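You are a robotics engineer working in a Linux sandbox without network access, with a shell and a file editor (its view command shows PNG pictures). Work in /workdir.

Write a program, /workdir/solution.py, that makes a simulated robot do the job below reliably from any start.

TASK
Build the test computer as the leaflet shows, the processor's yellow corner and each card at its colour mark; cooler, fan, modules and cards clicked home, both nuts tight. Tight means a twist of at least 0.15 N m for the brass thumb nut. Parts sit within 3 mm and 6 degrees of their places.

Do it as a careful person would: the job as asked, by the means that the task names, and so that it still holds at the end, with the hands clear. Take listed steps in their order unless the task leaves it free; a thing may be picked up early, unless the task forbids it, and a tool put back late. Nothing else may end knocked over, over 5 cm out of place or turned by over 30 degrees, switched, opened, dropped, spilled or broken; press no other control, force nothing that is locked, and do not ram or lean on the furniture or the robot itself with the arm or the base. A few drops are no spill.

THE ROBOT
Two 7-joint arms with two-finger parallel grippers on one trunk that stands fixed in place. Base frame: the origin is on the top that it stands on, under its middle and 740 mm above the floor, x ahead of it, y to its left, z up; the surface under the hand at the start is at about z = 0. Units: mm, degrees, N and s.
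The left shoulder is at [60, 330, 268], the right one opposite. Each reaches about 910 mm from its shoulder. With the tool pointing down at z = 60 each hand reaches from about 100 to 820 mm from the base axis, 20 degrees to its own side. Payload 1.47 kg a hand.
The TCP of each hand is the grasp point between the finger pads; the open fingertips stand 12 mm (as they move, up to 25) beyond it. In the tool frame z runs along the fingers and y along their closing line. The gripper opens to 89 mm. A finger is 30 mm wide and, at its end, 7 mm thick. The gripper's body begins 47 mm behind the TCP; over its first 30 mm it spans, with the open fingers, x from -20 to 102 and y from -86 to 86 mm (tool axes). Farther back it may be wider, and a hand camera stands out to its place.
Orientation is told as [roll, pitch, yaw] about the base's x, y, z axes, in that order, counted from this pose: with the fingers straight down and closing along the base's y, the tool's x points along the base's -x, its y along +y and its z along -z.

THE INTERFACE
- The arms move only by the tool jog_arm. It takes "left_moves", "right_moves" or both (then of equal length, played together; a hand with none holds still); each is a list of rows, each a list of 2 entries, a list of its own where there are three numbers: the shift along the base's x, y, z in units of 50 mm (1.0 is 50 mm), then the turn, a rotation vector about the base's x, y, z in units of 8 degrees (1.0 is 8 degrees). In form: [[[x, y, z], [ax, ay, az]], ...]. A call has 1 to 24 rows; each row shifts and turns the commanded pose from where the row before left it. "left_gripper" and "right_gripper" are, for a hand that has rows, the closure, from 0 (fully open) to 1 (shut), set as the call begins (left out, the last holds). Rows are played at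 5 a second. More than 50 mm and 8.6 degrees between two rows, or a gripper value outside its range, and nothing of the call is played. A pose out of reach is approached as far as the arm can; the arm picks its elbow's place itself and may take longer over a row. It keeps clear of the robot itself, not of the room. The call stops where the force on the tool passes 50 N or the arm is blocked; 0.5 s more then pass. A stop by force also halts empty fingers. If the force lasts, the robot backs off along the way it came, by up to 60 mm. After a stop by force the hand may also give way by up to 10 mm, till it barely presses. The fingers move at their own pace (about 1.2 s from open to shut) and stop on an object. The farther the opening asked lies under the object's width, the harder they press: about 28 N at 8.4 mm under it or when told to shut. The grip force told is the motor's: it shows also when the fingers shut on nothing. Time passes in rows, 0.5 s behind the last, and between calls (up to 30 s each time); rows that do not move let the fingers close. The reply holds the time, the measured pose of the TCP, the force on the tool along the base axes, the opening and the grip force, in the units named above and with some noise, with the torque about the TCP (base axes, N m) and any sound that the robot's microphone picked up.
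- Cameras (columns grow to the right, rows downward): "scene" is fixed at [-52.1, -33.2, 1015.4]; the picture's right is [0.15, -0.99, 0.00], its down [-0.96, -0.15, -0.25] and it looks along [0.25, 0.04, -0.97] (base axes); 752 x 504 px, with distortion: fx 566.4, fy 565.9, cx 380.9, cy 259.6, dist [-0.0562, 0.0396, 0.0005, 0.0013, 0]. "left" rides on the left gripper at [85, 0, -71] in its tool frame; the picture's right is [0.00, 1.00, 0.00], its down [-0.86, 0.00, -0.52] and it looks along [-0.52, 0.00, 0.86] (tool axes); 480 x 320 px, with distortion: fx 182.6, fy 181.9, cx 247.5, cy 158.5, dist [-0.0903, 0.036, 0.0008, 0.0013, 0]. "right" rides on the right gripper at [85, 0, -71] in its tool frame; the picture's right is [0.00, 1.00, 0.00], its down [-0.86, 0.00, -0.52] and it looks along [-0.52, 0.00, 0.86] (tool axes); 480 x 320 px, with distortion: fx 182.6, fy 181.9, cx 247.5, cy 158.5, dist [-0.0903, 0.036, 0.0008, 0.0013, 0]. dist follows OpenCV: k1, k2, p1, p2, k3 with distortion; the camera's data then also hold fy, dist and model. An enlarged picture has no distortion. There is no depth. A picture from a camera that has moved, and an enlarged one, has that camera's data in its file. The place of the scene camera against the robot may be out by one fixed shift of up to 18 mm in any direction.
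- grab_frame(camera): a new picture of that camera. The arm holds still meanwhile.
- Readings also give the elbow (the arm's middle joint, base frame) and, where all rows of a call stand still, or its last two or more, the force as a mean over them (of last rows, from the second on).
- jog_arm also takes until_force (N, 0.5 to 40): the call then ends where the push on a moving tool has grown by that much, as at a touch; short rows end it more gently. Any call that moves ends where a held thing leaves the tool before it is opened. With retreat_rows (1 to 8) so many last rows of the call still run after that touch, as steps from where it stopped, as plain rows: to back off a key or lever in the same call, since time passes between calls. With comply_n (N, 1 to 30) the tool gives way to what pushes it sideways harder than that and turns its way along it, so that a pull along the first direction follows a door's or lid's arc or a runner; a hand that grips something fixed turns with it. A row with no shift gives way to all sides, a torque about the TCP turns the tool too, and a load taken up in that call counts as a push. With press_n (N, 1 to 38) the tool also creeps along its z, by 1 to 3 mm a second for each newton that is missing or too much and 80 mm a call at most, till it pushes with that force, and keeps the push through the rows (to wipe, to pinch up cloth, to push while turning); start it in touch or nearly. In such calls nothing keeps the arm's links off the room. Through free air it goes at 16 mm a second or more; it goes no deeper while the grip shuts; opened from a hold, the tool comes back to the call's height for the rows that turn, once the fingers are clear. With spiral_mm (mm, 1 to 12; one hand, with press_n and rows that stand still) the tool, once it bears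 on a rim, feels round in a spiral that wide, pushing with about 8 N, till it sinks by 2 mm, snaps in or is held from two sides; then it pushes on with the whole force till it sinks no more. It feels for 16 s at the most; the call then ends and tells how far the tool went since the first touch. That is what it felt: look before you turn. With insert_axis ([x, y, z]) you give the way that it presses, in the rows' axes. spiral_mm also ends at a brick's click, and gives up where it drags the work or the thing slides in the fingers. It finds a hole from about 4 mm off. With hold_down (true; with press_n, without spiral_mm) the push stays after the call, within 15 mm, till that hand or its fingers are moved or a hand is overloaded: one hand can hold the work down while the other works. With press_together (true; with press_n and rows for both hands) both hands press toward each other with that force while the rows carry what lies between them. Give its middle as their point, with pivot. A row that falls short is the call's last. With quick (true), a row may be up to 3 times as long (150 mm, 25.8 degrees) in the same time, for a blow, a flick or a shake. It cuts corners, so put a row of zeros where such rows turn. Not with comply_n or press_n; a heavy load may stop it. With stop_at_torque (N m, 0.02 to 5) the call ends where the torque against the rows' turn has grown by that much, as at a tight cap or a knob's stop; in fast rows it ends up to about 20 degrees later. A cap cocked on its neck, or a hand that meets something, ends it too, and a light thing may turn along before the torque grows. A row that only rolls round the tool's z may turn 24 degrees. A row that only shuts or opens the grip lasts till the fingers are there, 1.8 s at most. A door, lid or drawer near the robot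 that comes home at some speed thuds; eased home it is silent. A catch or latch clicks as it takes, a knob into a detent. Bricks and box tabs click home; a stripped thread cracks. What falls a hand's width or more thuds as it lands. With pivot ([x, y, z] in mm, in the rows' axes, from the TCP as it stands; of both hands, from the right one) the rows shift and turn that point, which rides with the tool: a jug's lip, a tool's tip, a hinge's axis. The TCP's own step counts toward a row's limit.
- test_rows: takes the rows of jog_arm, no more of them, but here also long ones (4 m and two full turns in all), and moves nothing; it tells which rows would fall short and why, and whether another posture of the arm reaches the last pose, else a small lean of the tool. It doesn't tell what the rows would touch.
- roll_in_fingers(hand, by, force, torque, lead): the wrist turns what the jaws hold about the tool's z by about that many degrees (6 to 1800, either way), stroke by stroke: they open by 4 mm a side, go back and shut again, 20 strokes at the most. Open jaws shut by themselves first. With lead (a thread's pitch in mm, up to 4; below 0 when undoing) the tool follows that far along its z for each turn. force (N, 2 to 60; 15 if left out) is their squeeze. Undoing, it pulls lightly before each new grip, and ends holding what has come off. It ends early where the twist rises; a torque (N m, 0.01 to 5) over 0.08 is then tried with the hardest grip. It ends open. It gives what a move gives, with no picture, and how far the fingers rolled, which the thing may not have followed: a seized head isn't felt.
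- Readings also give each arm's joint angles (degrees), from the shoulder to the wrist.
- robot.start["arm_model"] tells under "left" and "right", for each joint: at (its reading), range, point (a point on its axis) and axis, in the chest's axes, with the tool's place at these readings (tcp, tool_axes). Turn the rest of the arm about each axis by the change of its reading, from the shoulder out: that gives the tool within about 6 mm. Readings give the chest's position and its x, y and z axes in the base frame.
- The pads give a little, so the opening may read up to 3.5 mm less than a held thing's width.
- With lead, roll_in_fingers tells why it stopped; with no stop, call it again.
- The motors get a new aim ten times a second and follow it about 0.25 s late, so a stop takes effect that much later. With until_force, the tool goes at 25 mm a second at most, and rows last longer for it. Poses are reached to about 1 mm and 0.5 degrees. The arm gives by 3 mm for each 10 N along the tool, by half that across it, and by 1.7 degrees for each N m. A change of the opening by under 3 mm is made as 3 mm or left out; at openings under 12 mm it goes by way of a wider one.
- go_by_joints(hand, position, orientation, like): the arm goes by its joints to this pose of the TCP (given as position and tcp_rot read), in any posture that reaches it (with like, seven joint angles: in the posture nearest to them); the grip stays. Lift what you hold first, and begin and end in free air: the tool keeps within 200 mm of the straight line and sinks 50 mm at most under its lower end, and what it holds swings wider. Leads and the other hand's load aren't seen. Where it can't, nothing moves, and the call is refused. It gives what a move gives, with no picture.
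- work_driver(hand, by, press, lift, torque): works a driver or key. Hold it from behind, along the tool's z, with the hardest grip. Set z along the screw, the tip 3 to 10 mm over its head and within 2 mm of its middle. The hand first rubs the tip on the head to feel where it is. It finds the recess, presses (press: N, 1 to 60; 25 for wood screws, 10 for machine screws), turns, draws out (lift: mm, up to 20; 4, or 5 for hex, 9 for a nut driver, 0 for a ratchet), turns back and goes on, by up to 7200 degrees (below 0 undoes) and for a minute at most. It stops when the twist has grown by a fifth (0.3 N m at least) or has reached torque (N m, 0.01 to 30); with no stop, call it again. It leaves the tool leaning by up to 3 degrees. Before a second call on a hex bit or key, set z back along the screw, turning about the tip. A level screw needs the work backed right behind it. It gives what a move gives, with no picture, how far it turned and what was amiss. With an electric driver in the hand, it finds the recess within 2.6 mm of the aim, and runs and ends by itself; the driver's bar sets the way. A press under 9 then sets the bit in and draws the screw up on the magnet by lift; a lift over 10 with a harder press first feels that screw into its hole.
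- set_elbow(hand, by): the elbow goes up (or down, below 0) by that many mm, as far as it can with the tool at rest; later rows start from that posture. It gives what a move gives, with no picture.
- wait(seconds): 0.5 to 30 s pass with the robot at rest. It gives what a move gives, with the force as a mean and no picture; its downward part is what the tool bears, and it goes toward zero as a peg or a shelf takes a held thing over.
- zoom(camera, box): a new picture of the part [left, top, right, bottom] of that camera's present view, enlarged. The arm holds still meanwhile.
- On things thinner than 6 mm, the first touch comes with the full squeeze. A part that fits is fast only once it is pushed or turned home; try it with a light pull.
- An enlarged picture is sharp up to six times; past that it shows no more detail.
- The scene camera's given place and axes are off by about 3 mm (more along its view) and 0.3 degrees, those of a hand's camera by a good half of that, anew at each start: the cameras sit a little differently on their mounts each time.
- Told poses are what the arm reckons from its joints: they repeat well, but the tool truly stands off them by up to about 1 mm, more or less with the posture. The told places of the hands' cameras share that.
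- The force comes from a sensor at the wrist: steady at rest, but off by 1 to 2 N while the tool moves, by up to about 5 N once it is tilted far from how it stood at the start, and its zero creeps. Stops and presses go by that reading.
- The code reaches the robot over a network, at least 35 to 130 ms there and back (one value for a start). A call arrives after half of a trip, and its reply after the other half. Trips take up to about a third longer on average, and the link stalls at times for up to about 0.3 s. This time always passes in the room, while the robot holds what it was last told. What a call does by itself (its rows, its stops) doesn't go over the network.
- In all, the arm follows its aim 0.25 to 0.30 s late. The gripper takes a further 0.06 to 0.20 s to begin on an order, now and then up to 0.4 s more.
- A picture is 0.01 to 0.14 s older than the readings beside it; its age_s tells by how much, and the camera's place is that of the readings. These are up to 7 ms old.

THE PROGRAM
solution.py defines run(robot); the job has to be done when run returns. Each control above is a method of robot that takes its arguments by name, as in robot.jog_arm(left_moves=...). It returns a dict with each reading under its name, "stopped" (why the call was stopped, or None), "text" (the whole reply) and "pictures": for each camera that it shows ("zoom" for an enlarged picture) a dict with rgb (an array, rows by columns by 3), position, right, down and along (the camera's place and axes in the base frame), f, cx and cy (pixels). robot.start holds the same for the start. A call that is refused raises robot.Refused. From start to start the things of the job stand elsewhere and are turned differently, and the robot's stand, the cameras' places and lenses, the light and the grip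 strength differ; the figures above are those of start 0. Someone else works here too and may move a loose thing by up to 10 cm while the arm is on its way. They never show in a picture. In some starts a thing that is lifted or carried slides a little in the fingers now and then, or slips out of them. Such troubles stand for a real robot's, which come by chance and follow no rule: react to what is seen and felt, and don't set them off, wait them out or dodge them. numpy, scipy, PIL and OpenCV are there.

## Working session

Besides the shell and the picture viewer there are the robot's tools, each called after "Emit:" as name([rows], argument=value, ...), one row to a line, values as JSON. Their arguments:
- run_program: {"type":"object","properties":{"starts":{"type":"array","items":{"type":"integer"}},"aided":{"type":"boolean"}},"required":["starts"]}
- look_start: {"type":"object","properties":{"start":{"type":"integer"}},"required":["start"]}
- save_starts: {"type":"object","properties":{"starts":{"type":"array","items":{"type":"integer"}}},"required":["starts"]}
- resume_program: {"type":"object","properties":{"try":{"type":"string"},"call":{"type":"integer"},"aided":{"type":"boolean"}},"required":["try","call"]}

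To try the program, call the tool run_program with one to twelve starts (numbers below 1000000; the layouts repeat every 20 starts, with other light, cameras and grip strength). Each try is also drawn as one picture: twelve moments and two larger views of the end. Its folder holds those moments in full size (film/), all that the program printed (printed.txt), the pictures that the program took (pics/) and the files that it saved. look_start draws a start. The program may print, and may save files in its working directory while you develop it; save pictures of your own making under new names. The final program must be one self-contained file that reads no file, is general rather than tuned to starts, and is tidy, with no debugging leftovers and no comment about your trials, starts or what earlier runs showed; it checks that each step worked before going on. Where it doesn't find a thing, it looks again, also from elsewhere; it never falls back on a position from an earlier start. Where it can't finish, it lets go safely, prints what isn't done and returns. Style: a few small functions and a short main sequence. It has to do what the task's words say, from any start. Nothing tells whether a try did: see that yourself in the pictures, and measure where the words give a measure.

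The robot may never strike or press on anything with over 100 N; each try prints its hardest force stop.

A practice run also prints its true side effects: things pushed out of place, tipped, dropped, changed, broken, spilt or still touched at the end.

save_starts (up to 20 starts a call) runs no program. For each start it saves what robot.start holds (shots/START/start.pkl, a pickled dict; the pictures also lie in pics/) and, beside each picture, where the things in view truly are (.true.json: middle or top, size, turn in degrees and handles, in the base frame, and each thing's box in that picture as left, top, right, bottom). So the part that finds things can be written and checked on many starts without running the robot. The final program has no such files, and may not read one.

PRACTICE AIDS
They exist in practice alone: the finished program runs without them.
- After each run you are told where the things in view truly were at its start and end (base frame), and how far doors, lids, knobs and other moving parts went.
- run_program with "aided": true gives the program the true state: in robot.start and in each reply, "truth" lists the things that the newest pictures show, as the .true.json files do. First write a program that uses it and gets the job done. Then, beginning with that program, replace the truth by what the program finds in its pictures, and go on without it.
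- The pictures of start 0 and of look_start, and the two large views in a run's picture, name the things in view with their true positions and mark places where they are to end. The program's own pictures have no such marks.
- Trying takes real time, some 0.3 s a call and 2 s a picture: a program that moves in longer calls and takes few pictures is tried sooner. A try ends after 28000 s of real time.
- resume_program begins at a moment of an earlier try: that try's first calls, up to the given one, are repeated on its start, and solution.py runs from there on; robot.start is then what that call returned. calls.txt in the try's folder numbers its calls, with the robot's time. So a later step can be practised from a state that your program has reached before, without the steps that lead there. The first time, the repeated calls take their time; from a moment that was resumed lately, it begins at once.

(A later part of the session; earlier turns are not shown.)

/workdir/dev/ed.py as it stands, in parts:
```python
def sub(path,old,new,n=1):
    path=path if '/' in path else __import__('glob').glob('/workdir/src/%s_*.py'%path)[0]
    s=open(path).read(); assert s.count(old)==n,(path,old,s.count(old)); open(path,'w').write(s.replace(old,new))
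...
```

```bash
cd /workdir && cat src/h_*.py src/i_*.py src/j_*.py
```

```text
# ---------------------------------------------------------------- taking the parts

LEANS = range(-30, 76, 5)    # about the closing line; above 0 the hand's camera is on the upper side


def holds(arm, part):
    return max(part.kind.width - 3.5, 0.7) < arm.gap < part.kind.width + 3


def lowest(tool, gap):
    return apply(tool, skin(hand_boxes(gap), 200))[:, 2].min()


def loose_grips(part):
    """Grips for a part that lies askew: as deep as its bed allows, and leaning toward its own upright."""
    kind, bed = part.kind, apply(part.pose, part.shape.hull)[:, 2].min()
    tip = fingertip(kind.width)
    for yaw, pitch, aside, higher in itertools.product(kind.grip_yaws, range(-180, 180, 10), (-6, 0, 6), (0, 4)):
        tool = part.pose @ upright(*part.shape.middle, yaw) @ DOWN @ frame(turn=(0, pitch, 0)) @ frame((aside, 0, 15 - tip))
        lean, askew = np.degrees(np.arcsin(tool[2, :2]))
        if tool[2, 2] < 0 and -32 < lean < 50 and abs(askew) < 35:
            tool = backed(tool, max(bed + 2 - lowest(tool, kind.width), 0) + higher)
            x, _, z = apply(inv(tool), part.middle)
            depth, left = tip - z, max(LEANS[0] - pitch, pitch - 55, 0)
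            if depth > 0:
                worth = 3 * min(depth, 12) - abs(x) + x * np.sin(np.radians(pitch)) * 1.5
                yield worth - left - 0.1 * abs(pitch) - 0.2 * abs(lean) - abs(askew), inv(part.pose) @ tool


def best_grip(room, part, grips, for_seat):
    """The arm, grip and first posture that leave most room at the part, and at its seat if it is to go there."""
    best = -1e3, None
    for worth, grip in sorted(grips, key=by_worth, reverse=True):
        for arm in room.arms:
            most = worth - 0.02 * abs(part.pose[1, 3] - arm.chain.points[0, 1])
            needed = max(25 + best[0] - most, TOO_TIGHT)
            if needed < 25:
                margin, posture = approach(room, arm, part, part.gripped_pose, grip)
                if for_seat and margin > needed:
                    margin = min(margin, best_seat(room, arm, part, grip)[0])
                if margin > needed:
                    best = most + min(margin - 25, 0), (arm, grip, posture)
    return best[1]


def reach_for(room, part, arm, grip, posture):
    """Closes in on the part, looking again at each stage, till the fingers are round it."""
    def tool():
        return part.gripped_pose @ grip

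    views = []
    note('pick', arm.side, 'tilt', tilt_of(part.pose), 'tool tilt', tilt_of(tool() @ DOWN), 'mid', apply(inv(grip), part.shape.middle)) #DEV
    arm.travel(posture, above(backed(tool(), 50), part, inv(grip)))
    arm.grip(part.kind.opening)
    clear = apply(part.pose, part.shape.skin)[:, 2].max() + 12 - lowest(tool(), arm.gap)
    for span, doubt in (40, 3), (5, 1):
        views = views[:part.kind.is_board] + [arm.look(part.middle, part.shape.span + span)]
        if not measure_waiting(room, part, views, doubt):
            raise Trouble('it is not where it was')
        arm.glide(backed(tool(), clear), until_force=8)
    arm.glide(backed(tool(), 3), within=0.7, until_force=6)
    if arm.touch(tool()) > 2.5:
        raise Trouble('the fingers met something')


def pick(room, part, arm, grip, posture):
    reach_for(room, part, arm, grip, posture)
    arm.grip(0)
    if not holds(arm, part):
        raise Trouble('the fingers missed it')
    part.base, part.place = arm, frame((inv(arm.pose) @ part.gripped_pose @ grip)[:3, 3] * (1, 0, 1)) @ inv(grip)
    arm.rise()


def free_spots(room, part):
    """Places on the table with much room round them and in easy reach of both hands, each after its worth."""
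    spots = MAP[35:115:5, 40:261:5].reshape(-1, 2) @ np.eye(2, 3) + 5 * UP
    free = distance_to(room.solids(part) + COLUMNS + [STAND, room.leaflet], spots) - part.shape.radius
    away = np.linalg.norm(spots[:, None, :2] - [arm.chain.points[0, :2] for arm in room.arms], axis=2)
    worth = np.minimum(free, 70) - 0.3 * np.maximum(np.abs(away - 480) - 170, 0).sum(1) - 1e3 * (free < 15)
    for _ in range(8):
        best = worth.argmax()
        yield worth[best], spots[best] * (1, 1, 0)
        worth[np.linalg.norm(spots - spots[best], axis=1) < 50] -= 100


def lay_down(room, arm, part):
    """Sets the held part on a free place of the table, as nearly upright as the hand can."""
    def choices():
        spots = list(free_spots(room, part))
        for lean in LEANS:
            tool = DOWN @ frame(turn=(0, lean, 0))
            bottom = apply(tool @ part.place, part.shape.hull)[:, 2].min()
            drop = max(bottom + 1.5 - lowest(tool, arm.gap), 0)
            tool = frame(-apply(tool @ part.place, part.shape.middle) * (1, 1, 0) + (drop - bottom) * UP) @ tool
            for (worth, spot), yaw in itertools.product(spots, range(0, 360, 30)):
                yield worth / 3 - tilt_of(tool @ part.place) - drop - 0.1 * abs(lean), upright(*spot, yaw) @ tool

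    for _, tool in sorted(choices(), key=by_worth, reverse=True):
        margin, posture = approach(room, arm, part, tool @ part.place, inv(part.place))
        if margin > 12:
            break
    else:
        raise Trouble('there is no room to set it down')
    note('lay', tool[:3, 3], 'tool tilt', tilt_of(tool @ DOWN), 'part tilt', tilt_of(tool @ part.place), 'margin', margin) #DEV
    arm.travel(posture, above(backed(tool, 50), part, part.place))
    arm.glide(backed(tool, 25), within=3, until_force=8)
    arm.touch(backed(tool, -3), 2.5)
    part.set(part.pose, None)
    arm.grip(part.kind.opening)
    arm.rise()


def take(room, part):
    """Gets the part into a hand, in a grip in which it can be fitted; first rights or moves it if need be."""
    for _ in range(4):
        if not part.found:
            search_elsewhere(room, part)
        if part.base is None:
            inspect(room, part)
        room.before = overlook(room)
        choice = tilt_of(part.pose) < 30 and best_grip(room, part, part.kind.grips(), True)
        if choice:
            return pick(room, part, *choice)
        choice = not part.kind.is_board and best_grip(room, part, loose_grips(part), False)
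        if not choice:
            break
        pick(room, part, *choice)
        lay_down(room, choice[0], part)
    raise Trouble('no hand can take it to its place')


# ---------------------------------------------------------------- fitting the parts

SLIDES = (1.5, 0.3, 1.5, 0.3, 2, 0.3), (4, 0.3, 7, 0.3, 4, 0.3), (5, 0.3, 7, 0.3, 14, 0.3)    # in the fingers
PAD = frame((0, 0, 17))
TWIST = 0.22    # N m, for the nuts


def measure_held(part, views, fingers):
    """Corrects the part's place in the fingers, where it may have slid."""
    best, weights = Match(None, SURE - 0.05, 0), (1, 0.03, 1, 8, 1, 0.03) if part.kind.is_board else 1
    for doubt in SLIDES:
        match = fit(part.shape, views, Guess(fingers @ part.place, fingers @ PAD, np.array(doubt) * weights), [])
        best = match if match.share > best.share + 0.05 else best
        if best.share > 0.75:
            break
    if best.pose is None:
        raise Trouble('it is not seen in the fingers')
    part.place = inv(fingers) @ best.pose
    if part.kind.is_board:
        tilt = np.degrees(np.arcsin(part.place[1, 2]))
        note('tilt', tilt) #DEV
        part.place = PAD @ frame(turn=(-tilt, 0, 0)) @ inv(PAD) @ part.place


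def show(room, arm, part):
    """Shows a board to the other hand's camera, since its own sees it edge on; a card's colour tells its seat."""
    mirror = arm.chain.mirror
    arm.go(upright(330, 30 * mirror, 290, 180 - 17.4 * mirror) @ DOWN)
    view = room.other(arm).look(apply(arm.pose, (0, 0, 28)), part.shape.radius + 15)
    fingers, share, _ = fit(FINGER_BACKS, [view], Guess(arm.pose, arm.pose, (1.5, 0.01, 1.5, 0.01, 0.01, 0.01)), [])
    if share < SURE:
        raise Trouble('the fingers are not to be seen')
    view.hand = [(fingers, hand_boxes(arm.gap))]
    measure_held(part, [view], fingers)
    if part.shape is CARD:
        pose, faces = fingers @ part.place, np.mgrid[-1:2:2, -50:51:10, -54:0:6].reshape(3, -1).T
        part.seat = room.marks[main_colour([view], apply(pose, faces), [(pose, CARD.boxes)])]


def stud_offset(room, arm, part):
    """By how much the part's stud, or the one nearer to the camera, stands off its place on the chassis."""
    tips = [room.chassis.pose @ upright(*stud, 118) for stud in STUDS if abs(stud[0] - part.seat[0]) < 100]
    tip = min(tips, key=lambda tip: np.linalg.norm((tip - arm.pose @ arm.mount)[:3, 3]))
    pose, share, _ = fit(STUD, [arm.look(tip[:3, 3], 25)], Guess(tip, tip, (1.5, 1.5, 0.2, 0.01, 0.01, 0.01)), [])
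    return frame((inv(tip) @ pose)[:3, 3] * (share > 0.6))


def line_up(room, arm, part):
    """Brings the part to just over its seat, measuring both on the way; gives the seat's pose on the chassis."""
    def seated():
        return room.chassis.pose @ seat @ inv(part.place)

    def measure_both(views, doubt):
        if not measure(room, room.chassis, views, doubt):
            raise Trouble('the chassis is not where it was')
        if not part.kind.is_board:
            measure_held(part, [arm.look(part.middle, part.shape.span + 10)] if len(views) > 1 else views, arm.pose)

    if part.kind.is_board:
        show(room, arm, part)
    margin, posture, seat = best_seat(room, arm, part, inv(part.place))
    note('seat', margin, yaw_of(seat)) #DEV
    if margin < 2 * TOO_TIGHT:
        if not part.kind.is_board:
            lay_down(room, arm, part)
        raise Trouble('its seat cannot be reached in this grip')
    arm.travel(posture, above(backed(seated(), 50), part, part.place))
    measure_both(*arm.look_twice(apply(room.chassis.pose, part.seat), 110), (2.5, 2.5, 1.5, 0.1, 0.1, 1))
    if part.shape in (BAR, NUT):
        seat = stud_offset(room, arm, part) @ seat
    arm.glide(above(seated(), part, part.place), within=2)
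    arm.glide(raised(seated(), part.kind.entry + 10), until_force=8)
    measure_both([arm.look(apply(room.chassis.pose, part.seat), 75)], (0.3, 0.3, 0.2, 0.05, 0.05, 0.1))
    arm.glide(raised(seated(), part.kind.entry + 2), within=0.5, until_force=6)
    return seat


def click_in(arm, part, seated):
    arm.sounds = ''
    height = arm.touch(raised(seated, -4)) - 4
    note('touch', height) #DEV
    arm.bear_down(part.kind.force, seated[2, 3] - 4, 6 * part.kind.is_board)
    arm.ease()
    note('press', arm.clicked(), (inv(seated) @ arm.pose)[:3, 3]) #DEV
    return arm.clicked()


def feel_in(arm, part, seated):
    """Lowers the part till it, or the fingers, come to rest; tries a little to the side while it sits on a rim."""
    for x, y in (0, 0), *circle(0, 0, 1.2, 4), *circle(0, 0, 2.2, 8):
        arm.glide(frame((x, y, part.kind.entry + 2)) @ seated, 4, within=0.5)
        height = arm.touch(frame((x, y, -4)) @ seated) - 4
        note('touch', height) #DEV
        if height < 7.5:
            arm.ease()
            return True
    return False


def start_thread(arm, part, seated):
    """Feels the nut onto its stud and turns it under a light push; a light pull shows whether the thread took it."""
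    unloaded = arm.force
    height = arm.touch(raised(seated, 0))
    arm.yield_through([STILL] * 4, press_n=10, spiral_mm=4)
    note('touch', height, 'sank to', (inv(seated) @ arm.pose)[:3, 3]) #DEV
    start = arm.aim
    arm.twist(STROKE, press_n=6)
    arm.yield_through([STILL] * 6, press_n=1, comply_n=1)
    arm.jog(raised(arm.aim, 3), 1)
    note('pull', arm.force - unloaded) #DEV
    if unloaded[2] - arm.force[2] < 3:
        return False
    arm.ease()
    arm.grip(part.kind.opening)
    arm.jog(start)
    return True


def put(room, part):
    """Puts the held part in its place and lets go of it."""
    arm = part.base
    seat = line_up(room, arm, part)
    insert = click_in if part.kind.force else start_thread if part.shape is NUT else feel_in
    if not insert(arm, part, room.chassis.pose @ seat @ inv(part.place)):
        raise Trouble('it did not go in')
    part.base, part.place = room.chassis, seat
    arm.grip(part.kind.width + 8)
    return arm


def return_to(room, part):
    """Brings a hand back over a part that is on its seat; its fingers go round a nut."""
    _, grip = next(part.kind.grips())
    _, posture, seat, arm = max(((*best_seat(room, arm, part, grip), arm) for arm in room.arms), key=by_worth)
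    arm.travel(posture, above(backed(room.chassis.pose @ seat @ grip, 50), part, inv(grip)))
    if part.shape is NUT:
        part.place = seat
        if not measure(room, part, *arm.look_twice(part.middle, 45), (2, 2, 4, 0.3, 0.3, 0.1)):
            part.lose()
            raise Trouble('it is not on its stud')
        reach_for(room, part, arm, raised(grip, 3), posture)
        part.place = seat
    return arm


def tighten(part, arm):
    """Runs the nut down its stud, stroke by stroke, till it bears the twist without turning."""
    start = upright(*arm.pose[:2, 3], part.pose[2, 3] + 6.5 + fingertip(part.kind.width), yaw_of(arm.pose @ DOWN)) @ DOWN
    for _ in range(30):
        arm.glide(start, within=2)
        arm.yield_through([STILL] * 4, gap=0, comply_n=2)
        tight = holds(arm, part) and arm.twist(STROKE, stop_at_torque=TWIST)
        note('T', arm.reply[arm.side + '_wrist_torque']) #DEV
        arm.play([STILL], part.kind.width + 8)
        if tight:
            return
    raise Trouble('it does not get tight')


def check_seat(room, part, arm):
    """Measures a part that has been let go against the chassis, from the same two places."""
    arm.grip(OPEN)
    seat, (wide, close) = part.place, arm.look_twice(part.middle, 110, part.shape.span + 15)
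    seen = measure(room, room.chassis, wide, (1, 1, 0.3, 0.05, 0.05, 0.5))
    seen = seen and measure(room, part, close, (1.5, 1.5, 1.5, 2, 2, 2))
    off = inv(seat) @ part.place
    note('check', off[:3, 3], turn_between(np.eye(4), off)) #DEV
    if not seen or np.abs(off[:3, 3]).max() > 2 or tilt_of(off) > 3:
        if part.shape is NUT:
            part.place = seat
        else:
            part.set(part.pose, None)
        raise Trouble('it does not sit right')


# ---------------------------------------------------------------- the job

ATTEMPTS = 7


def draw_back(room):
    """Sees what the hands still hold, and lifts them clear of the work."""
    for arm in room.arms:
        arm.call('wait', seconds=0.5)
        arm.aim, load = arm.pose, arm.load()
        if load and not holds(arm, load):
            load.lose()
        if not arm.load() and arm.gap < OPEN - 10:
            arm.grip(arm.gap + 10)
        arm.rise()


def install(room, part):
    if part.base not in (room.chassis, *room.arms):
        take(room, part)
    arm = return_to(room, part) if part.base is room.chassis else put(room, part)
    if part.shape is NUT:
        tighten(part, arm)
    arm.rise()
    if not part.kind.force:
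        check_seat(room, part, arm)


def persist(room, part):
    """Installs the part; after any trouble it looks at everything afresh and tries again."""
    for attempt in range(ATTEMPTS):
        try:
            if attempt:
                draw_back(room)
                if part.base is None:
                    part.lose()
            if attempt or not room.marks:
                survey(room)
            install(room, part)
            return True
        except (Trouble, room.robot.Refused) as trouble:
            print(f'{part.name}: {trouble}')
    return False


def finish(room):
    """Sets down what a hand still holds and takes both hands away from the work."""
    try:
        draw_back(room)
        for arm in room.arms:
            if arm.load():
                lay_down(room, arm, arm.load())
            arm.park()
    except (Trouble, room.robot.Refused) as trouble:
        print(f'While drawing back: {trouble}')


def run(robot):
    room = Room(robot)
    left = list(itertools.dropwhile(lambda part: persist(room, part), room.parts))
    finish(room)
    print('Not done: ' + ', '.join(part.name for part in left) if left else 'The computer is built.')
```

```bash
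cd /workdir && cat dev/log.py dev/x7.py dev/sum.py dev/l.sh dev/g3.py dev/dv.py dev/build.py dev/ed.py
```

```text
import pickle as _pk, time as _tm, traceback as _tb
np.set_printoptions(precision=2,suppress=True,linewidth=170)
_STD=('stops so far','clock','left_','right_','chest','head pan','left joints allow','right joints allow')
class Log:
    def __init__(s,robot): s._r=robot; s.start=robot.start; s.Refused=robot.Refused; s.n=0; s.truth=robot.start.get('truth')
    def __getattr__(s,name):
        def call(**k):
            t=_tm.time()
            try: r=getattr(s._r,name)(**k); c=_G['time'].setdefault(name,[0,0]); c[0]+=1; c[1]+=_tm.time()-t
            except s._r.Refused as e: print('  REFUSED',name,e); raise
            s.n+=1; _G['n']=s.n
            if r.get('truth'): s.truth=_G['truth']=r['truth']
            side=k.get('hand') or ('left' if 'left_moves' in k else 'right' if 'right_moves' in k else None)
            if side:
                extra=[l for l in r['text'].split('\n') if l and not l.startswith(_STD)]
                o={a:b for a,b in k.items() if not a.endswith('_moves') and a not in('hand','position','orientation','like','insert_axis')}
                o={a.split('_')[-1]:(round(b,2) if isinstance(b,float) else b) for a,b in o.items()}
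                print('  #%d %.0fs %s %s %s p%s r%s F%s g%.1f/%.0f %s %s'%(s.n,r['clock'],name[:3],side[0],o or '',r[side+'_position'],r[side+'_tcp_rot'],r[side+'_contact_force'],r[side+'_finger_gap'],r[side+'_grasp_force'],[round(x) for x in r[side+'_joint angles']] if name[0]!='j' else '',' | '.join(extra)[:400]))
            return r
        return call
_G={'time':{},'n':0,'fits':[],'cp':{}}
_NAMES={id(v):k for k,v in globals().items() if isinstance(v,Shape)}
def _keep(v):
    if not hasattr(v,'_d'): v._d=dict(rgb=v.rgb.astype(np.uint8),f=v.f,cx=v.centre[0],cy=v.centre[1],camera=v.camera,hand=v.hand)
    return v._d
_fit=fit
def fit(shape,views,guess,solids):
    pose,share,_=r=_fit(shape,views,guess,solids)
    if _G.get('quiet'): return r
    D=inv(guess.pivot)@pose@inv(guess.pose)@guess.pivot; name=_NAMES.get(id(shape),'?')
    print('  fit#%d'%len(_G['fits']),name,'%.2f'%share,np.r_[D[:3,3],turn_between(np.eye(4),D)])
    _G['fits'].append(dict(name=name,n=_G['n'],prior=guess.pose,pivot=guess.pivot,pose=pose,share=share,doubt=guess.doubt,solids=solids,views=[_keep(v) for v in views]))
    return r
def _quiet(f,label):
    def g(*a):
        q=_G.get('quiet'); _G['quiet']=True; t=_tm.process_time()
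        try: r=f(*a)
        finally: _G['quiet']=q
        label(a,r,_tm.process_time()-t); return r
    return g
def _rec(a,m,t):
    room,part,views,place=a; w,pose=m
    print('  rec#%d'%len(_G['fits']),_NAMES[id(part.shape)],'%.2f'%w,'x%d'%len(views),apply(pose,part.shape.middle).round(),'tilt %.0f'%tilt_of(pose))
    _G['fits'].append(dict(name=_NAMES[id(part.shape)],n=_G['n'],place=place,pose=pose,share=w,solids=room.solids(part),views=[_keep(v) for v in views],truth=_G.get('truth')))
recognise=_quiet(recognise,_rec)
def _save(): _pk.dump(_G['fits'],open('fits.pkl','wb')); _pk.dump(_G['cp'],open('cp.pkl','wb'))
def _slim(start): return {k:({s:{a:b for a,b in p.items() if a!='rgb'} for s,p in v.items()} if k=='pictures' else v) for k,v in start.items()}
def checkpoint(room,key):
    nodes=room.things+room.arms
    plain=lambda o:{k:v for k,v in vars(o).items() if isinstance(v,(np.ndarray,bool,int,float,tuple))}
    _G['cp'][key]=_pk.loads(_pk.dumps(dict(n=_G['n'],start=_G['start'],nodes=[plain(o) for o in nodes],bases=[None if t.base is None else nodes.index(t.base) for t in room.things],room={'leaflet':room.leaflet,'marks':room.marks},calibrated=[a.mount is not a.told_mount for a in room.arms],key=key)))
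def make_room(robot):
    if 'CP' not in globals():
        _G['start']=_slim(robot.start); return Room(robot),False
    now=robot.start; robot.start=_G['start']=CP['start']; room=Room(robot); robot.start=now; nodes=room.things+room.arms
    for o,d in zip(nodes,CP['nodes']): vars(o).update(d)
    for t,b in zip(room.things,CP['bases']): t.base=None if b is None else nodes[b]
    for a in room.arms: a.read(now)
    vars(room).update(CP['room']); robot.n=_G['n']=CP['n']
    return room,True

def note(*a): print('  *',*[np.round(x,2) if isinstance(x,float) else x for x in a])
_persist,_survey=persist,survey
def survey(room):
    _survey(room); k='s%d'%_G['n']; checkpoint(room,k); note('surveyed',k,[p.name for p in room.parts if not p.found])
_overlook=overlook
def overlook(room):
    w=_overlook(room); _G['cp']['wide%d'%_G['n']]={a.side:_keep(v) for a,v in w.items()}; return w
def run(robot):
    robot=Log(robot); t0=_tm.time(); left=[]
    try:
        room,resumed=make_room(robot)
        for k,part in enumerate(room.parts):
            if part.done or k in globals().get('SKIP',()): continue
            if k>globals().get('LAST',99): break
            print('==',k,part.name,'call',_G['n']); checkpoint(room,k)
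            if resumed and part.base is not None and not room.before: room.before={}
            part.done=_persist(room,part)
            if not part.done: left.append(k); break
        finish(room)
    except Exception: _tb.print_exc(); left.append('crash')
    _save(); print('RESULT',left or 'built','real %.0f cpu %.0f'%(_tm.time()-t0,_tm.process_time()),*['%s %d/%.0f'%(k[:3],*v) for k,v in _G['time'].items()],' '*3000+'.')
import sys,re,glob
pre=sys.argv[1] if len(sys.argv)>1 else sorted(glob.glob('runs/*'))[-1][5:8]
only=sys.argv[2] if len(sys.argv)>2 else None   # 'bad' = only parts with trouble, or regex of part heads
for d in sorted(glob.glob('runs/%s*'%pre)):
    out=''; strokes=0
    for l in open(d+'/printed.txt'):
        l=re.sub(r"stops so far: \d+, the hardest at \d+ N( \| )?","",l.rstrip("\n")); t=l.strip()
        if t in('','.'): continue
        if l.startswith('=='): out+='\n@'+l[3:].replace('memory module','mem').replace(' call ','#')+':'; continue
        if l.startswith('RESULT'): out+='\n@'+t[:120].strip(); continue
        m=re.match(r'fit#(\d+) (\S+) ([\d.]+) \[(.*)\]',t)
        if m:
            v=[float(x) for x in m[4].split()]; big=max(map(abs,v))
            out+=' %s%d'%(m[2][0]+m[2][-1].lower(),round(100*float(m[3])))+('(#%s %s)'%(m[1],','.join('%.0f'%x for x in v)) if (big>4.5 or float(m[3])<.5) and m[2]!='?' else ''); continue
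        m=re.match(r'#(\d+) (\d+)s (\w+) (\w) (.*)',t)
        if m:
            if "'gripper': 1.0}" in t: out+=' [g%s]'%(re.search(r' g([\d.]+)',t)[1])
            ex=re.split(r' g[\d.]+/\d+ ?(?:\[[^\]]*\])? ?',t)[-1].strip()
            ex=re.sub(r'stopped in row \d+ \(\w+ hand\): the force on the tool changed by as much[^|]*','' if "'force': 4" in t or "'force': 2.5" in t else 'TOUCH',ex).replace('heard: snap','').replace('; the commanded pose is now the measured one','').strip(' |')
            if ex: out+=' <#%s %s>'%(m[1],ex[:150])
            continue
        t=re.sub(r'\s+',' ',t); t=re.sub(r'(\d\.\d)\d+',r'\1',t) if not t.startswith(('* T','rec')) else t
        t=t.replace(', ',',').replace('[ ','[').replace(' ]',']').replace('. ',' ').replace('.]',']')
        if t.startswith('* T '): out+=' T%.0f'%(100*float(t.strip(']').split(',')[-1])); continue
        if t.startswith('* surveyed'): out=re.sub(r'( (\?\?|[A-Z][a-z])\d+)+(?=( rec#.*)?$)','',out)
        out+=' '+(t[2:] if t.startswith('*') else '{%s}'%t if t.startswith('rec') else '\n   !! '+t+'\n     ')[:400]
    blocks=out.split('\n@')
    if only=='bad': blocks=[b for b in blocks if '!!' in b or '<#' in b or b.startswith('RESULT')]
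    elif only: blocks=[b for b in blocks if re.match(only,b) or b.startswith('RESULT')]
    print('#####',d[5:],'\n'.join(b[:int(sys.argv[3]) if len(sys.argv)>3 else 2500] for b in blocks))
#!/bin/bash
# l.sh RUN FROM TO : log lines between two call numbers
awk -v a=$2 -v b=$3 '/^  #[0-9]+ /{n=substr($1,2)+0} n>=a&&n<=b' /workdir/runs/$1*/printed.txt | sed -E "s/stops so far: [0-9]+, the hardest at [0-9]+ N//; s/; the commanded pose is now the measured one//; s/, /,/g; s/the force on the tool changed by as much.*/TOUCH/; s/'pivot': \[[^]]*\]//; s/np.float64//g; s/ +/ /g" | cut -c1-${4:-170}
from dv import *
ims=[]
for spec in sys.argv[1:]:
    run,names=spec.split(':'); F=fits(run+'*')
    for name in names.split(','):
      for k,f in enumerate(F):
        if name=='rec' and 'place' in f or f['name']==name or name==str(k):
            for d in f['views']:
                v=viewof(d); im=draw(v,[(shape_of(f['name']),f['pose'])],2,f['solids'])
                cv2.putText(im,'%s %d %s %.2f t%.0f'%(run[-3:],k,f['name'],f['share'],tilt_of(f['pose'])),(3,20),0,.7,(255,255,0),2); ims.append(im)
if len(ims)>4: ims=[cv2.resize(im,None,fx=2/3,fy=2/3,interpolation=cv2.INTER_AREA) for im in ims]
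montage(ims[:12],2 if len(ims)<=4 else 3,'v/a.png')
import sys,glob,pickle,time,json
sys.path[:0]=['/workdir']
exec(''.join(open(p).read() for p in sorted(glob.glob('/workdir/src/[a-z]_*.py'))))
from tools import montage
np.set_printoptions(precision=2,suppress=True,linewidth=170)
def camof(p):
    C=frame(p['position']); C[:3,:3]=np.c_[p['right'],p['down'],p['along']]; return C
def delta(A,B):
    D=inv(A)@B; return np.r_[D[:3,3],turn_between(np.eye(4),D)]
def draw(v,items,scale=2,solids=[]):
    im=cv2.resize(v.rgb.astype(np.uint8),None,fx=scale,fy=scale,interpolation=cv2.INTER_CUBIC)
    for shape,pose in items:
        P,n,s=v.edges(shape,pose,solids)
        if not len(P): continue
        u=v.project(apply(pose,P)); m,f=v.nearest_edges(u,n,s,1.5)
        for a,mm,ff in zip(u,m,f):
            cv2.circle(im,tuple(np.round((a+.5)*scale-.5).astype(int).tolist()),1,(0,255,0) if ff and abs(mm)<.5 else (255,255,0) if ff and abs(mm)<1 else (255,0,255),-1)
    return im
def shape_of(n): return globals()[n]
def guess_of(f): return Guess(f['prior'],f['pivot'],f['doubt'])
def viewof(d): return View(d,d['camera'],d['hand'])
def fits(run): return pickle.load(open(glob.glob('/workdir/runs/%s/fits.pkl'%run)[0],'rb'))
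class _R:
    class Refused(Exception): pass
def room_at(run,key):
    CP=pickle.load(open('/workdir/runs/%s/cp.pkl'%run,'rb'))[key]
    r=_R(); r.start=CP['start']; room=Room(r); nodes=room.things+room.arms
    for o,d in zip(nodes,CP['nodes']): vars(o).update(d)
    for t,b in zip(room.things,CP['bases']): t.base=None if b is None else nodes[b]
    vars(room).update(CP['room']); return room
def data(run): return pickle.load(open('/workdir/runs/%s/data.pkl'%run,'rb'))
NAMES={'processor':'processor','cooler':'processor cooler','fan':'cooler fan','regulator':'regulator module','memory module':'memory module','card':'card','clamp bar':'clamp bar','nut':'brass thumb nut','chassis':'test computer chassis','chip holder':'chip holder','card holder':'card holder'}
EXTRA={5:[dict(name='brass thumb nut',centre=[166,-312,11],yaw=140,tilt=90)]}
def truth_of(layout):
    T={}
    for f in glob.glob('/workdir/shots/%d/pics/*.true.json'%layout):
        d=json.load(open(f)); d=d if isinstance(d,list) else d.get('things',d)
        for t in d: T[(t['name'],tuple(t['centre']))]=t
    return list(T.values())
import sys,glob,pickle,base64,zlib,re
parts=sorted(glob.glob('/workdir/src/[a-y]_*.py')); args=sys.argv[1:]
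text=''.join(open(p).read() for p in parts)
if not args: text=''.join(l for l in text.splitlines(True) if not l.rstrip().endswith('#DEV'))
if '--resume' in args:
    i=args.index('--resume'); run,key=args[i+1:i+3]; del args[i:i+3]
    cps=pickle.load(open('/workdir/runs/%s/cp.pkl'%run,'rb')); cp=cps[int(key) if key.isdigit() else key]
    text+='\nimport pickle,base64,zlib\nCP=pickle.loads(zlib.decompress(base64.b64decode(%r)))\n'%base64.b64encode(zlib.compress(pickle.dumps(cp))).decode()
    print('resume at call',cp['n'])
for extra in args: text+='\n\n'+(open(extra).read() if extra.endswith('.py') else extra)+'\n'
open('/workdir/solution.py','w').write(text)
print(len(text.splitlines()),'lines')
def sub(path,old,new,n=1):
    path=path if '/' in path else __import__('glob').glob('/workdir/src/%s_*.py'%path)[0]
    s=open(path).read(); assert s.count(old)==n,(path,old,s.count(old)); open(path,'w').write(s.replace(old,new))
def between(path,a,b,new):
    path=path if '/' in path else __import__('glob').glob('/workdir/src/%s_*.py'%path)[0]
    s=open(path).read(); i=s.index(a); j=s.index(b,i+1) if b else len(s); open(path,'w').write(s[:i]+new+s[j:])
```

```bash
cd /workdir && python3 - <<'E'
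import sys; sys.path.insert(0,'dev')
from ed import *
sub('dev/sum.py',"    blocks=out.split('\\n@')","    out=re.sub(r'( \\[g2[23]\\.[0-9]\\] T-?[0-9]+){2,}',' T..',out); out=re.sub(r' <#\\d+ [^>]*(torque|spiral|sank|twist|felt|press)[^>]*>','',out)\n    blocks=out.split('\\n@')")
E
python3 dev/sum.py 042 '0 ' 3000 | head -30; ls runs/042_start40
```

```text
##### 042_start40 0 processor#0: Fs100 Fs80 ??25 ??20 ??91 ??17 Cs84 Cs85 ??32 ??30 ??46 ??27 ??34 ??31 ??40 ??27 Cr95 Cr74 ??32 ??36 ??30 ??34 ??41 ??25 ??59 ??37 Cr68 Cr68 Cs78 Cs83 Pr94 Cr16(#31 0,4,0,0,-0,0) Cr12(#32 1,0,-0,-0,-0,-0) Fn6(#33 -0,1,0,-0,0,-0) Fn10(#34 -7,-0,0,0,-0,0) Rr84 My90 My93 Cd62 Cd71 Cd78 Br67 {rec#42 FAN 0.77 x1 [265 -112 12] tilt 0} {rec#43 COOLER 0.13 x1 [137 -97 15] tilt 60} {rec#44 COOLER 0.12 x1 [299 -334 15] tilt 92} {rec#45 COOLER 0.11 x1 [161 -324 17] tilt 0} {rec#46 COOLER 0.17 x1 [151 -106 17] tilt 7} {rec#47 COOLER 0.06 x1 [177 -323 12] tilt 39} {rec#48 NUT 0.88 x1 [198 -327 12] tilt 1} {rec#49 NUT 0.89 x1 [261 -365 16] tilt 46} surveyed s35 [] pick left tilt 0.0 tool tilt 0.0 mid [-0 0 18.7] Pr97 Pr69 [g44.8] seat 28.4 0.0 Cs84 Pr80 Cs90 Pr79 touch 4.7 Cs84 Pr81 check [2.2 -0.4 2.0] [0.2 -2.4 0.7] 
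   !! processor: it does not sit right
      Cs76 Cs76 Cr76 Cr76 Cr65 Cr66 Cr56(#64 -6,-2,0,-0,-0,-1) Fn90 Rr85 My92 My92 Cd89 Cd71 Cd78 Br67 Nt91 Nt88 {rec#75 PROCESSOR 0.57 x1 [167 21 16] tilt 4} surveyed s96 [] {rec#76 PROCESSOR 0.75 x2 [174 29 27] tilt 5} pick left tilt 0.0 tool tilt 0.0 mid [-0 0 18.7] Pr58 Pr59 [g51.4] 
   !! processor: the fingers missed it
      Cs79 Cs79 Cr77 Cr77 Cr69 Cr69 Cr53 Fn84 Rr82 My90 My94 Cd82 Cd69 Cd75 Br67 Nt94 Nt91 {rec#96 PROCESSOR 0.04 x1 [137 -77 14] tilt 5} {rec#97 PROCESSOR 0.05 x1 [146 -87 13] tilt 10} surveyed s145 ['processor'] {rec#98 PROCESSOR 0.09 x1 [25 101 15] tilt 74} {rec#99 PROCESSOR 0.07 x1 [123 240 14] tilt 74} {rec#100 PROCESSOR 0.13 x1 [177 262 16] tilt 119} {rec#101 PROCESSOR 0.19 x2 [199 269 19] tilt 155} 
   !! processor: no hand can take it to its place
      surveyed s197 ['processor'] {rec#119 PROCESSOR 0.09 x1 [18 101 14] tilt 62} {rec#120 PROCESSOR 0.09 x1 [14 -511 16] tilt 147} {rec#121 PROCESSOR 0.16 x1 [123 247 13] tilt 120} {rec#122 PROCESSOR 0.04 x2 [168 244 22] tilt 99} 
   !! processor: it is not where it was
      Cs76 Cs76 Cr79 Cr79 Cr72 Cr72 Cr58 Fn90 Rr84 My92 My94 Cd82 Cd71 Cd76 Br68 Nt94 Nt88 {rec#140 PROCESSOR 0.32 x1 [342 -260 15] tilt 99} surveyed s238 [] {rec#141 PROCESSOR 0.14 x2 [346 -276 27] tilt 84} 
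   !! processor: no hand can take it to its place
      surveyed s269 ['processor'] {rec#159 PROCESSOR 0.09 x1 [25 99 13] tilt 76} {rec#160 PROCESSOR 0.08 x1 [139 227 15] tilt 115} {rec#161 PROCESSOR 0.11 x1 [43 -108 16] tilt 123} {rec#162 PROCESSOR 0.16 x1 [38 505 14] tilt 121} {rec#163 PROCESSOR 0.00 x2 [30 522 22] tilt 134} 
   !! processor: it is not where it was
      Cs76 Cs76 Cr76 Cr76 Cr73 Cr72 Cr56 Fn90 Rr85 My89 My95 Cd81 Cd74 Cd74 Br67 Nt92 Nt90 {rec#181 PROCESSOR 0.24 x1 [345 -283 15] tilt 99} surveyed s318 [] {rec#182 PROCESSOR 0.12 x2 [348 -285 28] tilt 85} 
   !! processor: no hand can take it to its place
     
RESULT [0] real 354 cpu 173 zoo 190/67 go_ 77/55 jog 52/28 wai 14/9
##### 042_start41 0 processor#0: Fs100 Fs97 ??92 ??22 ??29 ??24 Cs82 Cs82 ??31 ??24 ??48 ??21 ??33 ??30 ??36 ??25 Cr61 Cr62 ??36 ??32 ??70 ??26 ??28 ??34 ??27 ??30 Cr80 Cr80 Cs88 Cs87 Pr95 Cr85 Fn0(#32 -0,0,0,0,-0,-0) Fn3(#33 -2,-1,0,0,-0,0) Rr81 My85 My87(#36 -3,2,-0,0,-5,0) Cd97 Cd50 Cd72 Br65 {rec#41 FAN 0.63 x1 [273 -70 19] tilt 155} {rec#42 NUT 0.85 x1 [254 -274 13] tilt 2} {rec#43 NUT 0.82 x1 [305 -310 14] tilt 44} surveyed s30 [] pick right tilt 0.0 tool tilt 0.0 mid [-0 0 18.7] Pr97 Pr80 [g44.8] seat 35.0 0.0 Cs85 Pr60 Pr61 Pr60 Cs76 Pr76 touch 5.0 Cs83 Pr94 check [-0.4 0.0 0.6] [-0.6 -0.1 -0.4]
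RESULT [2] real 368 cpu 167 zoo 150/51 go_ 57/38 jog 97/71 wai 14/19
##### 042_start43 0 processor#0: Fs100 Fs100 ??88 ??14 ??24 ??16 Cs83 Cs83 ??31 ??27 ??57 ??24 ??42 ??29 ??38 ??26 Cr79 Cr71 ??51 ??42 ??71 ??35 ??25 ??40 ??38 ??33 Cr96 Cr96 Cs78 Cs82 Pr97 Cr81 Fn41(#32 6,-3,-0,-0,-0,0) Rr84 My67(#34 -5,1,-0,-0,-3,0) My65(#35 -5,1,-0,-0,-3,1) Cd61 Cd66 Cd79 Br72 {rec#40 NUT 0.80 x1 [364 -361 15] tilt 52} {rec#41 NUT 0.92 x1 [295 -332 11] tilt 3} surveyed s27 [] pick right tilt 0.0 tool tilt 0.0 mid [-0 0 18.7] Pr93 Pr91 [g44.8] seat 29.3 0.0 Cs76 Pr63 Pr62 Pr62 Cs65 Pr75 Pr73 Pr76 touch 7.0 Cs87 Pr88 check [0.2 -0.2 0.1] [-0.2 0.3 -0.2]
RESULT built real 728 cpu 67 zoo 148/50 go_ 94/79 jog 479/517 wai 2/1
##### 042_start44 0 processor#0: Fs98 Fs88 ??29 ??20 ??87 ??26 Cs78 Cs78 ??34 ??28 ??53 ??24 ??37 ??36 ??43 ??31 Cr72 Cr68 ??49 ??33 ??72 ??28 ??26 ??32 ??42 ??37 Cr95 Cr96 Cs79 Cs82 Pr95 Cr15(#31 -1,1,0,-0,0,-0) Cr12(#32 1,-1,0,0,-0,0) Fn67 Rr89 My83(#35 -5,1,-0,-0,-3,0) My83 Cd60 Cd71 Cd81 Br72 {rec#41 COOLER 0.42 x1 [401 -140 21] tilt 15} {rec#42 NUT 0.94 x1 [298 -329 11] tilt 5} {rec#43 NUT 0.50 x1 [208 -324 13] tilt 36} surveyed s29 [] pick right tilt 0.0 tool tilt 0.0 mid [-0 0 18.7] Pr96 Pr92 [g45.0] seat 28.0 0.0 Cs90 Pr71 Pr75 Pr76 Cs80 Pr72 Pr69 Pr70 touch 6.0 Cs87 Pr94 check [0.7 0.1 -1.2] [0.4 -0.2 0.0]
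RESULT [10] real 698 cpu 157 zoo 240/78 go_ 139/114 jog 359/321 wai 18/8
calls.txt
cp.pkl
film
film.png
fits.pkl
pics
printed.txt
solution.py
```

```bash
cd /workdir && dev/l.sh 042_start40 36 100 230 | head -70
```

```text
 #38 71s go_ l p[435.3,71.5,361.0] r[0.1,0.1,-135.0] F[-0.1,-0.1,0.1] g88.8/0 [31,-4,4,100,0,84,79] 
 #39 74s go_ l p[221.8,-195.7,168.1] r[0.1,-0.2,-89.6] F[-0.2,-0.1,0.2] g88.8/0 [72,18,1,104,0,58,164] 
 #40 76s jog l {'gripper': 0.38} p[222.0,-195.5,168.0] r[0.1,-0.2,-89.6] F[0.0,-0.1,0.1] g54.8/0 
 fit#50 PROCESSOR 0.97 [ 2.24 1.06 -0. -0.01 0.01 -0.03]
 #42 82s jog l {'force': 8} p[224.4,-193.9,58.4] r[0.1,-0.2,-89.7] F[-0.3,-0.1,0.1] g54.8/0 
 fit#51 PROCESSOR 0.69 [-0.05 0.34 -0.08 0.05 0.04 -0.16]
 #44 83s jog l {'force': 8} p[224.4,-194.0,58.4] r[0.1,-0.2,-89.7] F[-0.2,0.1,0.2] g54.8/0 
 #45 85s jog l {'force': 6} p[225.2,-193.9,43.6] r[-0.2,0.1,-90.0] F[-0.3,-0.1,0.2] g54.8/0 
 #46 86s jog l {'force': 6} p[224.0,-193.9,43.8] r[-0.2,0.1,-90.0] F[-0.2,-0.2,0.2] g54.8/0 
 #47 87s jog l {'force': 4} p[224.0,-193.6,41.1] r[-0.2,0.1,-90.0] F[-0.2,-0.1,0.0] g54.8/0 
 #48 90s jog l {'gripper': 1.0} p[224.1,-193.5,41.3] r[-0.2,0.1,-90.0] F[-0.2,0.0,0.1] g44.8/26 
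 #49 92s jog l p[223.8,-193.4,61.0] r[-0.2,0.1,-89.9] F[-0.3,-0.1,-0.2] g44.8/24 
 #50 94s jog l p[223.9,-193.8,168.3] r[-0.2,0.1,-89.9] F[-0.4,0.0,-0.2] g44.8/28 
 * seat 28.48 0.0
 #51 95s go_ l p[232.4,-73.2,232.3] r[7.8,6.5,-131.0] F[-0.2,-0.3,-0.3] g44.8/27 [92,-9,-20,127,-15,59,128] 
 #52 97s go_ l p[175.5,27.6,167.7] r[-0.1,0.0,179.8] F[-0.2,-0.1,-0.1] g44.8/27 [116,-34,-44,150,-27,59,91] 
 #53 98s jog l p[175.5,52.6,168.0] r[-0.1,0.0,179.9] F[-0.4,-0.1,-0.3] g44.8/27 
 #55 100s jog l p[175.7,2.5,168.3] r[-0.1,0.0,179.9] F[-0.3,0.1,-0.3] g44.8/27 
 fit#52 CHASSIS 0.84 [ 0.87 1.3 -0.73 -0.01 -0.01 -0.05]
 fit#53 PROCESSOR 0.80 [-0.03 0.08 0.89 -0. -0.73 -0.01]
 #58 102s jog l p[176.8,29.2,168.2] r[0.1,0.8,179.9] F[-0.4,-0.2,-0.2] g44.8/27 
 #59 107s jog l {'force': 8} p[176.0,28.9,61.5] r[0.1,0.8,179.9] F[-0.2,0.0,-0.3] g44.8/27 
 fit#54 CHASSIS 0.90 [ 0.07 0.18 0.1 0. 0. -0.02]
 fit#55 PROCESSOR 0.79 [ 0.01 0.04 0.29 0. -0.14 0.01]
 #61 109s jog l {'force': 6} p[176.1,29.2,54.0] r[0.1,0.8,179.9] F[-0.3,0.1,-0.4] g44.8/28 
 #62 110s jog l p[176.2,29.2,54.0] r[0.1,0.8,179.9] F[-0.3,0.1,-0.4] g44.8/27 
 #63 111s jog l {'force': 4} p[176.1,28.8,50.7] r[0.1,0.8,179.9] F[-0.2,0.0,0.1] g44.8/28 stopped in row 4 (left hand): TOUCH
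 * touch 4.78
 #64 113s jog l p[176.1,28.8,50.7] r[0.1,0.7,179.9] F[-0.5,-0.2,0.0] g44.8/27 
 #65 114s jog l {'gripper': 0.4} p[176.1,28.8,50.7] r[0.1,0.7,179.9] F[-0.3,-0.2,-0.2] g52.9/0 
 #66 116s jog l p[176.8,29.2,70.8] r[0.1,0.7,179.9] F[-0.3,-0.1,-0.3] g52.9/0 
 #67 118s jog l p[176.5,29.8,168.0] r[0.0,0.8,179.9] F[-0.2,0.2,-0.3] g52.9/0 
 #68 120s jog l {'gripper': 0.0} p[176.2,29.6,168.7] r[0.1,0.8,179.9] F[-0.1,-0.1,-0.3] g88.8/0 
 #69 122s jog l p[175.7,54.1,168.1] r[0.1,0.8,179.9] F[-0.2,-0.2,-0.1] g88.8/0 
 #72 123s jog l p[176.0,4.0,168.5] r[0.1,0.8,179.9] F[-0.3,-0.1,-0.1] g88.8/0 
 fit#56 CHASSIS 0.84 [-0.06 -0.15 -0.01 -0. -0. 0.03]
 fit#57 PROCESSOR 0.81 [-2.19 0.48 2.01 -0.25 2.4 0.73]
 * check [ 2.28 -0.46 2.01] [ 0.26 -2.4 0.73]
processor: it does not sit right
 #77 127s go_ r p[345.0,-349.8,499.5] r[0.3,0.1,179.9] F[-0.3,-0.1,-0.1] g88.8/0 [-4,-27,0,96,0,110,-4] 
 #78 129s go_ l p[357.2,124.8,341.6] r[-1.7,2.4,-179.5] F[-0.2,-0.1,-0.3] g88.8/0 [86,-32,-37,120,-21,86,56] 
 #79 130s go_ l p[345.0,350.0,499.7] r[0.2,0.2,-180.0] F[-0.2,-0.1,-0.2] g88.8/0 [55,-36,-30,95,-19,115,21] 
 fit#58 CHASSIS 0.76 [-0.66 -0.77 -0.01 -0. 0. 0.08]
 fit#59 CHASSIS 0.76 [-0.02 -0.02 -0.01 -0. 0. 0. ]
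 fit#60 CHIP_HOLDER 0.76 [-0.06 -0.08 -0.02 -0.01 0. 0.01]
 fit#61 CHIP_HOLDER 0.76 [-0. 0. -0.02 -0.01 0. 0. ]
 fit#62 CARD_HOLDER 0.65 [ 0.21 -0.04 -0.03 0. -0.01 0.09]
 fit#63 CARD_HOLDER 0.66 [ 0.01 -0. -0.03 0. -0.01 0.01]
 fit#64 COOLER 0.56 [-5.5 -1.85 0.01 -0. -0.06 -0.8 ]
 fit#65 FAN 0.90 [-0.1 0.27 0.01 0.01 0.02 0.01]
 fit#66 REGULATOR 0.85 [ 0.04 -0.03 -0. -0. -0.68 -0.05]
 fit#67 MEMORY 0.92 [ 0.55 -0.11 -0.02 0.02 -1.12 0.03]
 fit#68 MEMORY 0.92 [ 0.36 -0.17 -0.02 0.02 -1.07 -0.08]
 fit#69 CARD 0.89 [ 0.48 -0.85 0.01 0.01 -0.59 -0.13]
 fit#70 CARD 0.71 [-0.18 -0.21 -0. -0. 0.1 -0.01]
 fit#71 CARD 0.78 [-0.07 -0.71 0. 0.01 0. -0. ]
 fit#72 BAR 0.67 [-0.11 0.17 -0. 0. 0. -0.07]
 fit#73 NUT 0.91 [-0.11 0.08 -0.01 0. -0. 0.01]
 fit#74 NUT 0.88 [-0.11 -0.04 0. -0. -0. -0.29]
 rec#75 PROCESSOR 0.57 x1 [167. 21. 16.] tilt 4
 * surveyed s96 []
 #97 140s go_ l p[314.7,137.1,375.7] r[1.1,2.2,-161.7] F[-0.1,-0.1,-0.2] g88.8/0 [56,-33,-13,122,-8,88,64] 
 #98 142s go_ l p[192.3,47.6,206.8] r[-0.2,0.1,-134.9] F[-0.1,-0.1,-0.2] g88.8/0 [65,-30,0,148,0,62,110] 
 #99 143s jog l {'gripper': 0.0} p[192.7,47.5,207.1] r[-0.2,0.0,-134.9] F[-0.1,-0.1,-0.2] g88.8/0 
 #100 144s jog l p[175.1,65.4,206.7] r[-0.2,0.0,-134.9] F[-0.1,-0.3,-0.4] g88.8/0 
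```

```bash
cd /workdir && python3 dev/g3.py 042_start40:51,54,55,57 && echo ok
```

```text
ok
```

View /workdir/v/a.png

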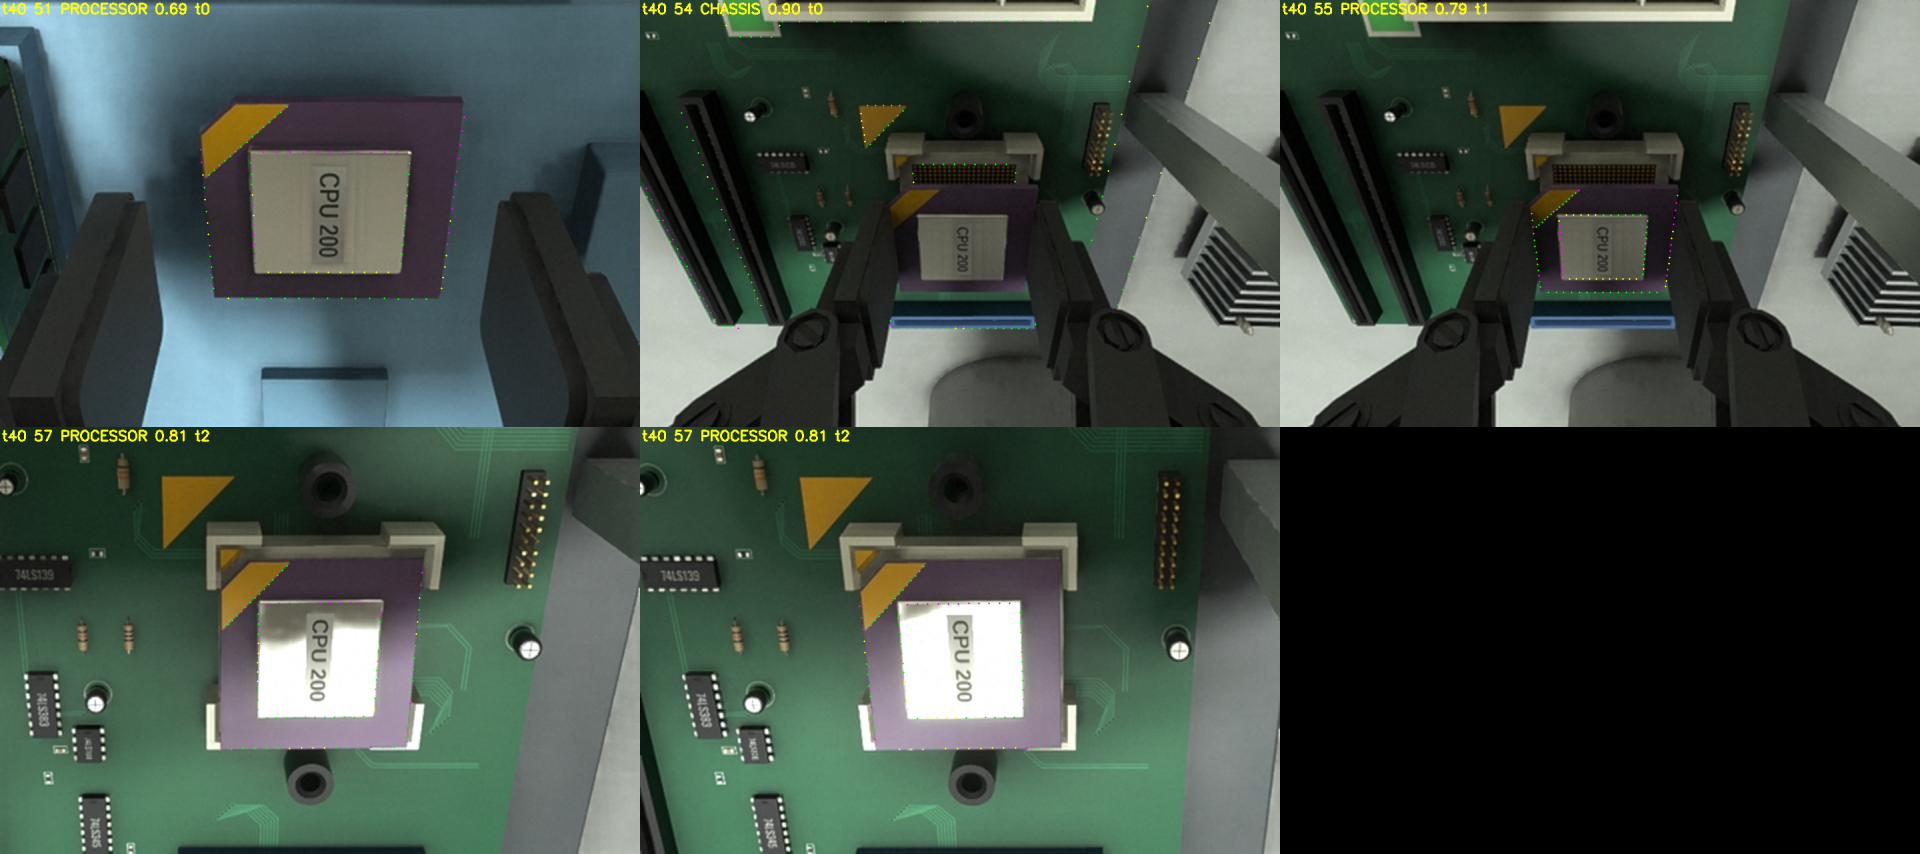

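```bash
cd /workdir && python3 dev/sum.py 042_start41 '2 ' 1800; grep -n "== 2" runs/042_start41/printed.txt; 
```

```text
##### 042_start41 2 fan#111: {rec#64 FAN 0.55 x2 [265 -62 6] tilt 1} pick left tilt 0.0 tool tilt 0.0 mid [-0 0 18.3] Fn92 Fn80 [g50.0] seat 35.0 0.0 Cs89 Fn45(#68 1,-0,3,0,1,-0) Fn69(#69 -1,-0,5,0,-1,-0) Fn71(#70 -1,-0,5,0,-1,-0) Cs99 Fn80 touch 6.7 press False [-0.6 0.2 -3.7] 
   !! fan: it did not go in
      <#163 heard: thud | stopped (left hand): the held thing left the tool> 
   !! fan: the left arm was stopped on its way
      Cs80 Cs80 Cr64 Cr64 Cr80 Cr81 Rr95 My87 My83 Cd95 Cd70 Cd74 Br66 Nt85 Nt83 {rec#88 FAN 0.47 x1 [336 339 22] tilt 21} surveyed s183 [] {rec#89 FAN 0.45 x2 [336 341 27] tilt 22} 
   !! fan: no hand can take it to its place
      Cs81 Cs82 Cr62 Cr62 Cr77 Cr78 Rr92 My87 My82 Cd94 Cd69 Cd70 Br66 Nt85 Nt86 {rec#105 FAN 0.46 x1 [336 339 23] tilt 21} surveyed s213 [] {rec#106 FAN 0.49 x2 [336 341 26] tilt 22} 
   !! fan: no hand can take it to its place
      Cs81 Cs81 Cr61 Cr61 Cr81 Cr81 Rr93 My85 My84 Cd93 Cd66 Cd72 Br65 Nt79 Nt87 {rec#122 FAN 0.45 x1 [335 339 21] tilt 21} surveyed s243 [] {rec#123 FAN 0.48 x2 [336 340 26] tilt 22} 
   !! fan: no hand can take it to its place
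      Cs80 Cs80 Cr60 Cr60 Cr80 Cr81 Rr93 My86 My88 Cd92 Cd68 Cd72 Br66 Nt86 Nt87 {rec#139 FAN 0.47 x1 [335 339 22] tilt 21} surveyed s273 [] {rec#140 FAN 0.47 x2 [336 341 26] tilt 22} 
   !! fan: no hand can take it to its place
      Cs81 Cs80 Cr60 Cr61 Cr82 Cr81 Rr93 My88 My88 Cd93 Cd70 Cd71 Br65 Nt79 Nt86 {rec#156 FAN 0.45 x1 [336 339 23] tilt 21} surveyed s303 [] {rec#157 FAN 0.47 x2 [336 341 27] tilt 23} 
   !! fan: no hand can take it to its place
     
RESULT [2] real 368 cpu 167 zoo 150/51 go_ 57/38 jog 97/71 wai 14/19
142:== 2 fan call 111
```

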